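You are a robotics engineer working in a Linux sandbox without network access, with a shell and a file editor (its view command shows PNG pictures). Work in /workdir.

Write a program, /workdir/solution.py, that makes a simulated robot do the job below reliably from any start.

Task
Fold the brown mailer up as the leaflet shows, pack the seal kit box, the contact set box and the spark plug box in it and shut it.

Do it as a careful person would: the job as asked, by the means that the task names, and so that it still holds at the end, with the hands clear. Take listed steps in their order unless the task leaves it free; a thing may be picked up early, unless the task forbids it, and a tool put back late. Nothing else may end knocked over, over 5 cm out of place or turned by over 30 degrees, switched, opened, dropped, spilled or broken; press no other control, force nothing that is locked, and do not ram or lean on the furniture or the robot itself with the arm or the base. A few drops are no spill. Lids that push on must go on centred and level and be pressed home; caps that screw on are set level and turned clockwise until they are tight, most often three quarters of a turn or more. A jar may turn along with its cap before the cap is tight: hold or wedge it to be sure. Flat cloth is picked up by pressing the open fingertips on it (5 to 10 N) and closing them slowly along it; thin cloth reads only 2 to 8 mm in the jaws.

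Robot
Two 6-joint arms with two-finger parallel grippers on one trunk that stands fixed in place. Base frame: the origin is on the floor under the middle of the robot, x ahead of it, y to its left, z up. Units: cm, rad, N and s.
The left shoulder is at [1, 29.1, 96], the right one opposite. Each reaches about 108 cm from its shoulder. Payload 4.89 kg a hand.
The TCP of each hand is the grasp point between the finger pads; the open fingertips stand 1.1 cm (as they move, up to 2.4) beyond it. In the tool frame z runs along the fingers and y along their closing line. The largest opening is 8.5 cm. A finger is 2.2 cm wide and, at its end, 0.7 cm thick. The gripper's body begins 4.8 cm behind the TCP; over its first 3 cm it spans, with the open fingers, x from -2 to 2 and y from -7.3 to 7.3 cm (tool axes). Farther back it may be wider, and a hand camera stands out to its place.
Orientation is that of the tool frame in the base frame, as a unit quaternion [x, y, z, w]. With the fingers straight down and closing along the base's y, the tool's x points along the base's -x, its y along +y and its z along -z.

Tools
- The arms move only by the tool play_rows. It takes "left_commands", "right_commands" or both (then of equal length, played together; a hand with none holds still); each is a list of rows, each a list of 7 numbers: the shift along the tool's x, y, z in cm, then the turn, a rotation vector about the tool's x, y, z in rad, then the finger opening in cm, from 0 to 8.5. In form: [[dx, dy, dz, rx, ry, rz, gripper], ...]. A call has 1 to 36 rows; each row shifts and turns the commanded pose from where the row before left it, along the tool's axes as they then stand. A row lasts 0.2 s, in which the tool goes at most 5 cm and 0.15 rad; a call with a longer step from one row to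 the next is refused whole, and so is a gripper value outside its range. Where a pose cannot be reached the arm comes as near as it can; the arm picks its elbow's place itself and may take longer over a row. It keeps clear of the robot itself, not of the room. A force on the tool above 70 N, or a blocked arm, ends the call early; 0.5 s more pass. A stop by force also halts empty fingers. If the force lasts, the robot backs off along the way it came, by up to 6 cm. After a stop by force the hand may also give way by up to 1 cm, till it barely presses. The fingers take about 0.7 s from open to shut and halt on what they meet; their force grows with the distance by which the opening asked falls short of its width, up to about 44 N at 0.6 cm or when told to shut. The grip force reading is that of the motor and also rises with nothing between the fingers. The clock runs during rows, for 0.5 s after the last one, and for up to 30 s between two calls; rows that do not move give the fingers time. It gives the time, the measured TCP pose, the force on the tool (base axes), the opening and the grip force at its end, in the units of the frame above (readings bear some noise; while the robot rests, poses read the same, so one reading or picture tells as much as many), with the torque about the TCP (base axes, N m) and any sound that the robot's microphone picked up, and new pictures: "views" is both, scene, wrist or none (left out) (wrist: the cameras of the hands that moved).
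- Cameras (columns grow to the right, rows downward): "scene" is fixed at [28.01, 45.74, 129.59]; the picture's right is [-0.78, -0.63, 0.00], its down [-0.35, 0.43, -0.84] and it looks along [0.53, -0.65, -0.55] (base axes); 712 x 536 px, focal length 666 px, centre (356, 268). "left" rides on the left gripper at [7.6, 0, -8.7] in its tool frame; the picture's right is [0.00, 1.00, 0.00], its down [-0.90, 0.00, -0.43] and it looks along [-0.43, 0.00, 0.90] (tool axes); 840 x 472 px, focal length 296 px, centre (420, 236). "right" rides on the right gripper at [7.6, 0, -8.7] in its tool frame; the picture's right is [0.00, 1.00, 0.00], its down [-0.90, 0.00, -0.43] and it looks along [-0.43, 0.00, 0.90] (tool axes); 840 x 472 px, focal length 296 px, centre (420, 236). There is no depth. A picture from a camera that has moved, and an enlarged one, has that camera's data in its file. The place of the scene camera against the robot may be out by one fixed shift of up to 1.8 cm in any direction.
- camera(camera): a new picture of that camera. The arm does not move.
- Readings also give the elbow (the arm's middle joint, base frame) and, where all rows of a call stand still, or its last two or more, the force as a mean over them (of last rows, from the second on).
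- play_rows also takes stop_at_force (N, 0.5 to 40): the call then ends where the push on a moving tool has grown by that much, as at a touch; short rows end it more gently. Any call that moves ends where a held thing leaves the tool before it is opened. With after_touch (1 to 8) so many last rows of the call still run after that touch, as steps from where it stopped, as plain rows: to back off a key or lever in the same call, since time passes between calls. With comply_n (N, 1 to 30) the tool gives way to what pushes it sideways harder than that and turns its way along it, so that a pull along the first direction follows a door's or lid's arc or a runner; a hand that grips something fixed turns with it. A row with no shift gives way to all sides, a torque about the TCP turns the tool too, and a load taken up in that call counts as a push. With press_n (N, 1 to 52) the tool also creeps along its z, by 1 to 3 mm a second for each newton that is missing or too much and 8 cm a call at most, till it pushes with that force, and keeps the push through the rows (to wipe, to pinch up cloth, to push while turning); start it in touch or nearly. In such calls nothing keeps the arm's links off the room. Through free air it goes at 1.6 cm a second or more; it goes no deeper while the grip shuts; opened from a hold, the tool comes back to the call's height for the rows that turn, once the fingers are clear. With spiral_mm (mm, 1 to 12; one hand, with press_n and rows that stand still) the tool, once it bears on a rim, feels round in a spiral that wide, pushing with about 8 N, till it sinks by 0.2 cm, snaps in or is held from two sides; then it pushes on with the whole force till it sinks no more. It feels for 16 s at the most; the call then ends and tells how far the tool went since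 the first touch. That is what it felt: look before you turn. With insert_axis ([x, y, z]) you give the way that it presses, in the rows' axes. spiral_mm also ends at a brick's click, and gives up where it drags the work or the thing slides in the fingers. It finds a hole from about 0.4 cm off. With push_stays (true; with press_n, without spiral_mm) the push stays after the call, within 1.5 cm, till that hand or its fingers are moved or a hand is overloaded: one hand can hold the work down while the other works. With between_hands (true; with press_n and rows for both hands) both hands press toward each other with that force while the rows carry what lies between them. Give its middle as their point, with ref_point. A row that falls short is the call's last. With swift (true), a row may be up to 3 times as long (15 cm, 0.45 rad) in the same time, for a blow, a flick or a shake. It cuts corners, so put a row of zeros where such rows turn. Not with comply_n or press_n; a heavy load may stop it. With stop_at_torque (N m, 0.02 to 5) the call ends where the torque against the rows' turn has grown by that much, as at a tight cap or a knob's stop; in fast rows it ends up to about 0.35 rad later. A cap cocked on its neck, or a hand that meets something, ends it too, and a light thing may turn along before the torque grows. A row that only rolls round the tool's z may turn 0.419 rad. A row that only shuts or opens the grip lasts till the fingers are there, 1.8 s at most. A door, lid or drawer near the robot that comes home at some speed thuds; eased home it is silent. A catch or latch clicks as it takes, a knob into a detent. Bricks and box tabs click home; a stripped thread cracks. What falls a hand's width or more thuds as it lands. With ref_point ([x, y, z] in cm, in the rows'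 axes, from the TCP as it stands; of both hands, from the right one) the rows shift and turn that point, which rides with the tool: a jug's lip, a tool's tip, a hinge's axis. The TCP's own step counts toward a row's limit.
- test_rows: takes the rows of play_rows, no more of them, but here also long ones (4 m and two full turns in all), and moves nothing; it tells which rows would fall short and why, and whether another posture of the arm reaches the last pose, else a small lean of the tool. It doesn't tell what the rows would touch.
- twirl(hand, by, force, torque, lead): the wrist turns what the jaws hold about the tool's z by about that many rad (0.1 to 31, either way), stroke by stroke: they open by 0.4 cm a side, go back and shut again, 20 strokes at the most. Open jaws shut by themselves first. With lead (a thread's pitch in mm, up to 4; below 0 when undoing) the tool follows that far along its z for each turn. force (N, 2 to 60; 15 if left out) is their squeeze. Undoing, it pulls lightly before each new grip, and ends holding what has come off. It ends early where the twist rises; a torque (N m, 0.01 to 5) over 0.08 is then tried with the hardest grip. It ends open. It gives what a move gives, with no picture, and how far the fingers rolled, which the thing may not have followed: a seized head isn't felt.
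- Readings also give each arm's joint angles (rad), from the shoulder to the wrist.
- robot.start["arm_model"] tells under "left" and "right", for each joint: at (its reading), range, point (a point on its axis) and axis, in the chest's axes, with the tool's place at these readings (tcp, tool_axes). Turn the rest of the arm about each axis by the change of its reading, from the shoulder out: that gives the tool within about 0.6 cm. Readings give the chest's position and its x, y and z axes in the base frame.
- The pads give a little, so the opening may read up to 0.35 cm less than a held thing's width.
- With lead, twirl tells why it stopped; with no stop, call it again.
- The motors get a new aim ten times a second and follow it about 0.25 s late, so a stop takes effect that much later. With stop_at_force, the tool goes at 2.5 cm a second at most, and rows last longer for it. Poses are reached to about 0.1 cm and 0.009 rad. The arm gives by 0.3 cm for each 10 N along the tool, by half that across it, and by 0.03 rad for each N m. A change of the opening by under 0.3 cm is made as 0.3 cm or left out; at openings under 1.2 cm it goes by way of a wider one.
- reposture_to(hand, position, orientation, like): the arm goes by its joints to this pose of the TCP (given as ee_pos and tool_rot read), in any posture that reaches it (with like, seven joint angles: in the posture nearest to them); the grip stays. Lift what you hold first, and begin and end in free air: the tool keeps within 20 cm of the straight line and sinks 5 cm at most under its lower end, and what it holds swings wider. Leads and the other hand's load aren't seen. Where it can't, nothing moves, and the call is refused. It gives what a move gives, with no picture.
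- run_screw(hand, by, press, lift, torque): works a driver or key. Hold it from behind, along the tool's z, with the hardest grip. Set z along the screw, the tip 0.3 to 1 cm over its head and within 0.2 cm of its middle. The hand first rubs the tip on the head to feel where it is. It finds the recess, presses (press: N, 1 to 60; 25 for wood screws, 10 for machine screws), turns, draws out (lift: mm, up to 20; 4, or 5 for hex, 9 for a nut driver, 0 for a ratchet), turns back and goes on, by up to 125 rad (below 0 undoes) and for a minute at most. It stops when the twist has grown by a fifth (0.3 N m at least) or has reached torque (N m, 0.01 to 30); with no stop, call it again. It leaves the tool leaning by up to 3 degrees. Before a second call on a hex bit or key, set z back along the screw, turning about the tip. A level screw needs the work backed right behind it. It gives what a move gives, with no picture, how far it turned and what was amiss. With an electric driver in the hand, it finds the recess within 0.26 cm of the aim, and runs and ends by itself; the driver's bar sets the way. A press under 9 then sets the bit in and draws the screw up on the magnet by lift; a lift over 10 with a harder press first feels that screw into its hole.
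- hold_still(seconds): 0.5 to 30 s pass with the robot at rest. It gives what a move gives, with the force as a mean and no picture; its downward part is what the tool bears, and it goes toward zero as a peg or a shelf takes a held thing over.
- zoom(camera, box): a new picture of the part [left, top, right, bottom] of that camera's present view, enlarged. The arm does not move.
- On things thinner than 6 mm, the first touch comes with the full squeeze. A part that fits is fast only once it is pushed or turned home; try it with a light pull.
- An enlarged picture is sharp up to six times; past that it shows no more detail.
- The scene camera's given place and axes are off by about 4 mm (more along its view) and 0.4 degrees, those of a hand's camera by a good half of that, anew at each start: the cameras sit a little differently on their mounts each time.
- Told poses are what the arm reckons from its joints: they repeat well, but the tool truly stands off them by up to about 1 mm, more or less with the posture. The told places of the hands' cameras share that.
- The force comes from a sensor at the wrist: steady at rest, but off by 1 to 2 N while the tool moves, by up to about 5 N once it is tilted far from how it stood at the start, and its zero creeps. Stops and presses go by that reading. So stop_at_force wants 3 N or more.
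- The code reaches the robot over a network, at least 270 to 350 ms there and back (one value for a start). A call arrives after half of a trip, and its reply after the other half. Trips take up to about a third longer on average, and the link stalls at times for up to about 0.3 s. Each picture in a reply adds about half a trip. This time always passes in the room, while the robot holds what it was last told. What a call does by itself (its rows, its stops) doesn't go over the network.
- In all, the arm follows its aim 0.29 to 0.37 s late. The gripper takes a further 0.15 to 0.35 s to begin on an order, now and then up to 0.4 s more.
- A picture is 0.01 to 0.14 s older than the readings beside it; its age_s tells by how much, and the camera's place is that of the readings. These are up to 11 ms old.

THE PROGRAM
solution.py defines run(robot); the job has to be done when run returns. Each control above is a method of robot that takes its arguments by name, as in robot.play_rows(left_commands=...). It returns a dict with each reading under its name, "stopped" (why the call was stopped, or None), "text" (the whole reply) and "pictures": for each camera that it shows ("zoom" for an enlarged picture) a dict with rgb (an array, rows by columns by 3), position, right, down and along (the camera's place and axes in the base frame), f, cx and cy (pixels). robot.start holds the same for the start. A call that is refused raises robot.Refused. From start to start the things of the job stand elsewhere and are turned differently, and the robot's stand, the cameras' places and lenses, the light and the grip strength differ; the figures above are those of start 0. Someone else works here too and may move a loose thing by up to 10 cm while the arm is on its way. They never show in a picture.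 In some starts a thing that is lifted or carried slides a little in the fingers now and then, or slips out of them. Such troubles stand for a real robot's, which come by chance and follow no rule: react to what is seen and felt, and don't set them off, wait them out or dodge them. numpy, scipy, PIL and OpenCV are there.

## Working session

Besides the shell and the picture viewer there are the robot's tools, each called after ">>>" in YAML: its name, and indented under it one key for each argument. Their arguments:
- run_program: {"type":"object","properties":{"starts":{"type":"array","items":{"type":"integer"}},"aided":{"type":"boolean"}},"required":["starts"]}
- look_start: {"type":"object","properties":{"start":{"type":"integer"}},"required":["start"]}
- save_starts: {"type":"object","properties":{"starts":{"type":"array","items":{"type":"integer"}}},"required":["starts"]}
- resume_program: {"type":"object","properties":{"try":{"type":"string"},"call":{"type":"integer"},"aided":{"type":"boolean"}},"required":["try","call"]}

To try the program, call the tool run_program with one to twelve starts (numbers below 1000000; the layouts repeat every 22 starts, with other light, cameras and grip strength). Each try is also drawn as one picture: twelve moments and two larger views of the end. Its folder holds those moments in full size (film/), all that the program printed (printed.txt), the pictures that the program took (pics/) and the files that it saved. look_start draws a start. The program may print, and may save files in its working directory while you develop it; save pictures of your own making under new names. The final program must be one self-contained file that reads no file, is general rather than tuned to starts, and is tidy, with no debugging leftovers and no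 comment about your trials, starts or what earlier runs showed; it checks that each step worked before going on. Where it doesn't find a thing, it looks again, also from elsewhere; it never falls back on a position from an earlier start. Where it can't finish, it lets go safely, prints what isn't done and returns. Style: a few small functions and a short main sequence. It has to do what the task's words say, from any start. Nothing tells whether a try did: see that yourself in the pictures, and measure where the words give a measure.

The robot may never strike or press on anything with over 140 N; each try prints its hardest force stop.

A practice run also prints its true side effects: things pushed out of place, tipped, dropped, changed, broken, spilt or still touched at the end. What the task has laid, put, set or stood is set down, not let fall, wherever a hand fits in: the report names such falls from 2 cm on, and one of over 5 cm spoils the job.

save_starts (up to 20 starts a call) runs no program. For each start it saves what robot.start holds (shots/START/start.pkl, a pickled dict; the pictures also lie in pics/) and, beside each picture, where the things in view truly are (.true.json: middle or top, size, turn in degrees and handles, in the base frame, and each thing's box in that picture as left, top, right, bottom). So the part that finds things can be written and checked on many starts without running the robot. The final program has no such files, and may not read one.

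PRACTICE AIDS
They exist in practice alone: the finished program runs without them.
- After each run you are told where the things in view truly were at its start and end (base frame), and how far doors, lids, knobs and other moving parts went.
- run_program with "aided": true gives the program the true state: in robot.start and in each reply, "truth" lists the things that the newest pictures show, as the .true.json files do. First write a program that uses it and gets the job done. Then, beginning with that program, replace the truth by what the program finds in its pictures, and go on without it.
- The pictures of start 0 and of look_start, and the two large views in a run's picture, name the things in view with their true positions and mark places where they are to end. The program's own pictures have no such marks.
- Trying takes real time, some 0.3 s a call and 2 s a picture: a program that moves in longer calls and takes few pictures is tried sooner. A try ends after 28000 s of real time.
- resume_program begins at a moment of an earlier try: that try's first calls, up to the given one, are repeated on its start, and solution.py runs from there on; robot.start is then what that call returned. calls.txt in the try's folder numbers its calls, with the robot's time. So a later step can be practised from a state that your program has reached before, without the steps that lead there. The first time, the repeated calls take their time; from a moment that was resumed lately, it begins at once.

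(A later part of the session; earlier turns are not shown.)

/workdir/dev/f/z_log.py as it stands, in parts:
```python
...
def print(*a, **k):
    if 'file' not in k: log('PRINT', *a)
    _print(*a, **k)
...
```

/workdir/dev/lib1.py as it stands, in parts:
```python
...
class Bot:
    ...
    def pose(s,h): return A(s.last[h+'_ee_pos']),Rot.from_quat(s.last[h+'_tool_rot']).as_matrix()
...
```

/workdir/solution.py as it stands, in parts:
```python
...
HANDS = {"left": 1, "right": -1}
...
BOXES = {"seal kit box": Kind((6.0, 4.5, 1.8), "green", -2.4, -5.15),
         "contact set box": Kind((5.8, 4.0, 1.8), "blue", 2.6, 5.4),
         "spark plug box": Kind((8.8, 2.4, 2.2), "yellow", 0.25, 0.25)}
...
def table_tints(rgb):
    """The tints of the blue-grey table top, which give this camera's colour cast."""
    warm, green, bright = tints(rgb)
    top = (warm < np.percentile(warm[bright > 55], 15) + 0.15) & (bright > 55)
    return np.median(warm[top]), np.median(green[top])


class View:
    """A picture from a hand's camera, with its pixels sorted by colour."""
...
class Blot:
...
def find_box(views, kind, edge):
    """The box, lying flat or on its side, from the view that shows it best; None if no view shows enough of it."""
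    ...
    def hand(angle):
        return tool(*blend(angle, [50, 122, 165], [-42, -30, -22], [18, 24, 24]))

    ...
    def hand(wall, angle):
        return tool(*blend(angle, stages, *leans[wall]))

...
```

View /tmp/sheet049.png

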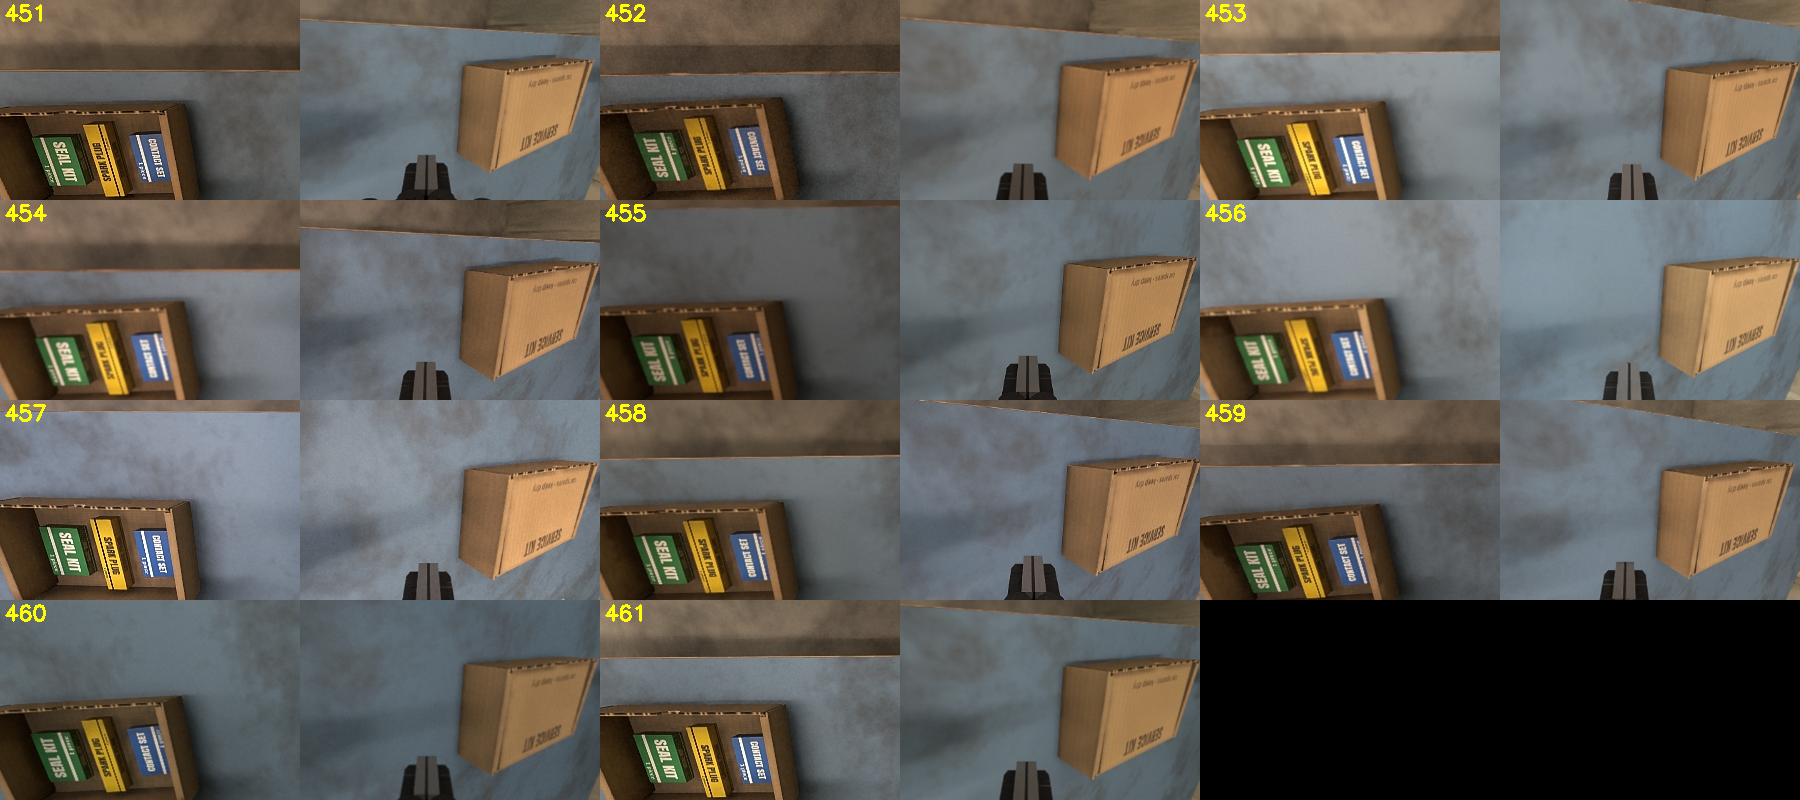

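```bash
cd /workdir; cat > /tmp/r.py <<'E'
import sys,glob,json,re,cv2,numpy as np
exec(open('/workdir/solution.py').read())
def load(f):
    P=json.load(open(f[:-3]+'json')); P['rgb']=cv2.imread(f)[...,::-1].copy(); return P
for st,name in ((452,'contact set box'),(455,'seal kit box'),(456,'seal kit box'),(457,'spark plug box'),(458,'spark plug box')):
    fs=sorted(glob.glob(f'/workdir/runs/049_start{st}/pics/*.png')); fs=[f for f in fs if 'scene' not in f]
    n=lambda f:int(f.split('/')[-1][:3]); hand=lambda f:f.split('_')[-1][:-4]
    casts={h:table_tints(load([f for f in fs if hand(f)==h][0])['rgb']) for h in HANDS}
    ns={n(f) for f in fs}; out=[]
    for f in fs:
        if n(f)-1 in ns or n(f)+1 in ns or n(f)==0: continue
        P=load(f); b=find_box([View(hand(f),P,casts[hand(f)],np.zeros(6),74)],BOXES[name],45)
        if b is not None and np.hypot(*(b.pose[:2]-P['position'][:2]))<20: out.append((n(f),hand(f)[0],b.pose.round(1).tolist(),'cam',np.round(P['position'][:2]).tolist()))
    print(st,name); [print('  ',o) for o in out]
E
python3 /tmp/r.py
```

```text
452 contact set box
   (194, 'r', [75.7, -41.2, 151.5], 'cam', [81.0, -36.0])
   (217, 'r', [76.1, -41.1, 153.1], 'cam', [70.0, -38.0])
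   (229, 'r', [76.6, -48.3, -22.4], 'cam', [70.0, -45.0])
455 seal kit box
   (40, 'r', [70.3, -27.1, 11.2], 'cam', [64.0, -31.0])
   (194, 'r', [70.4, -27.0, 11.6], 'cam', [63.0, -29.0])
   (204, 'r', [68.8, -31.9, 8.2], 'cam', [62.0, -33.0])
456 seal kit box
   (23, 'r', [83.4, -14.0, 96.5], 'cam', [85.0, -21.0])
   (37, 'r', [87.1, -7.6, 94.0], 'cam', [88.0, -15.0])
   (235, 'r', [87.8, -15.9, 0.8], 'cam', [80.0, -16.0])
457 spark plug box
   (74, 'l', [72.7, 36.7, 122.1], 'cam', [64.0, 36.0])
   (272, 'l', [72.5, 36.8, -57.9], 'cam', [68.0, 43.0])
   (283, 'l', [67.7, 40.9, 122.1], 'cam', [64.0, 47.0])
458 spark plug box
   (41, 'l', [99.9, 28.7, 29.8], 'cam', [91.0, 25.0])
   (55, 'l', [97.7, 37.5, 42.9], 'cam', [91.0, 33.0])
   (285, 'l', [91.6, 38.2, 0.2], 'cam', [84.0, 38.0])
```

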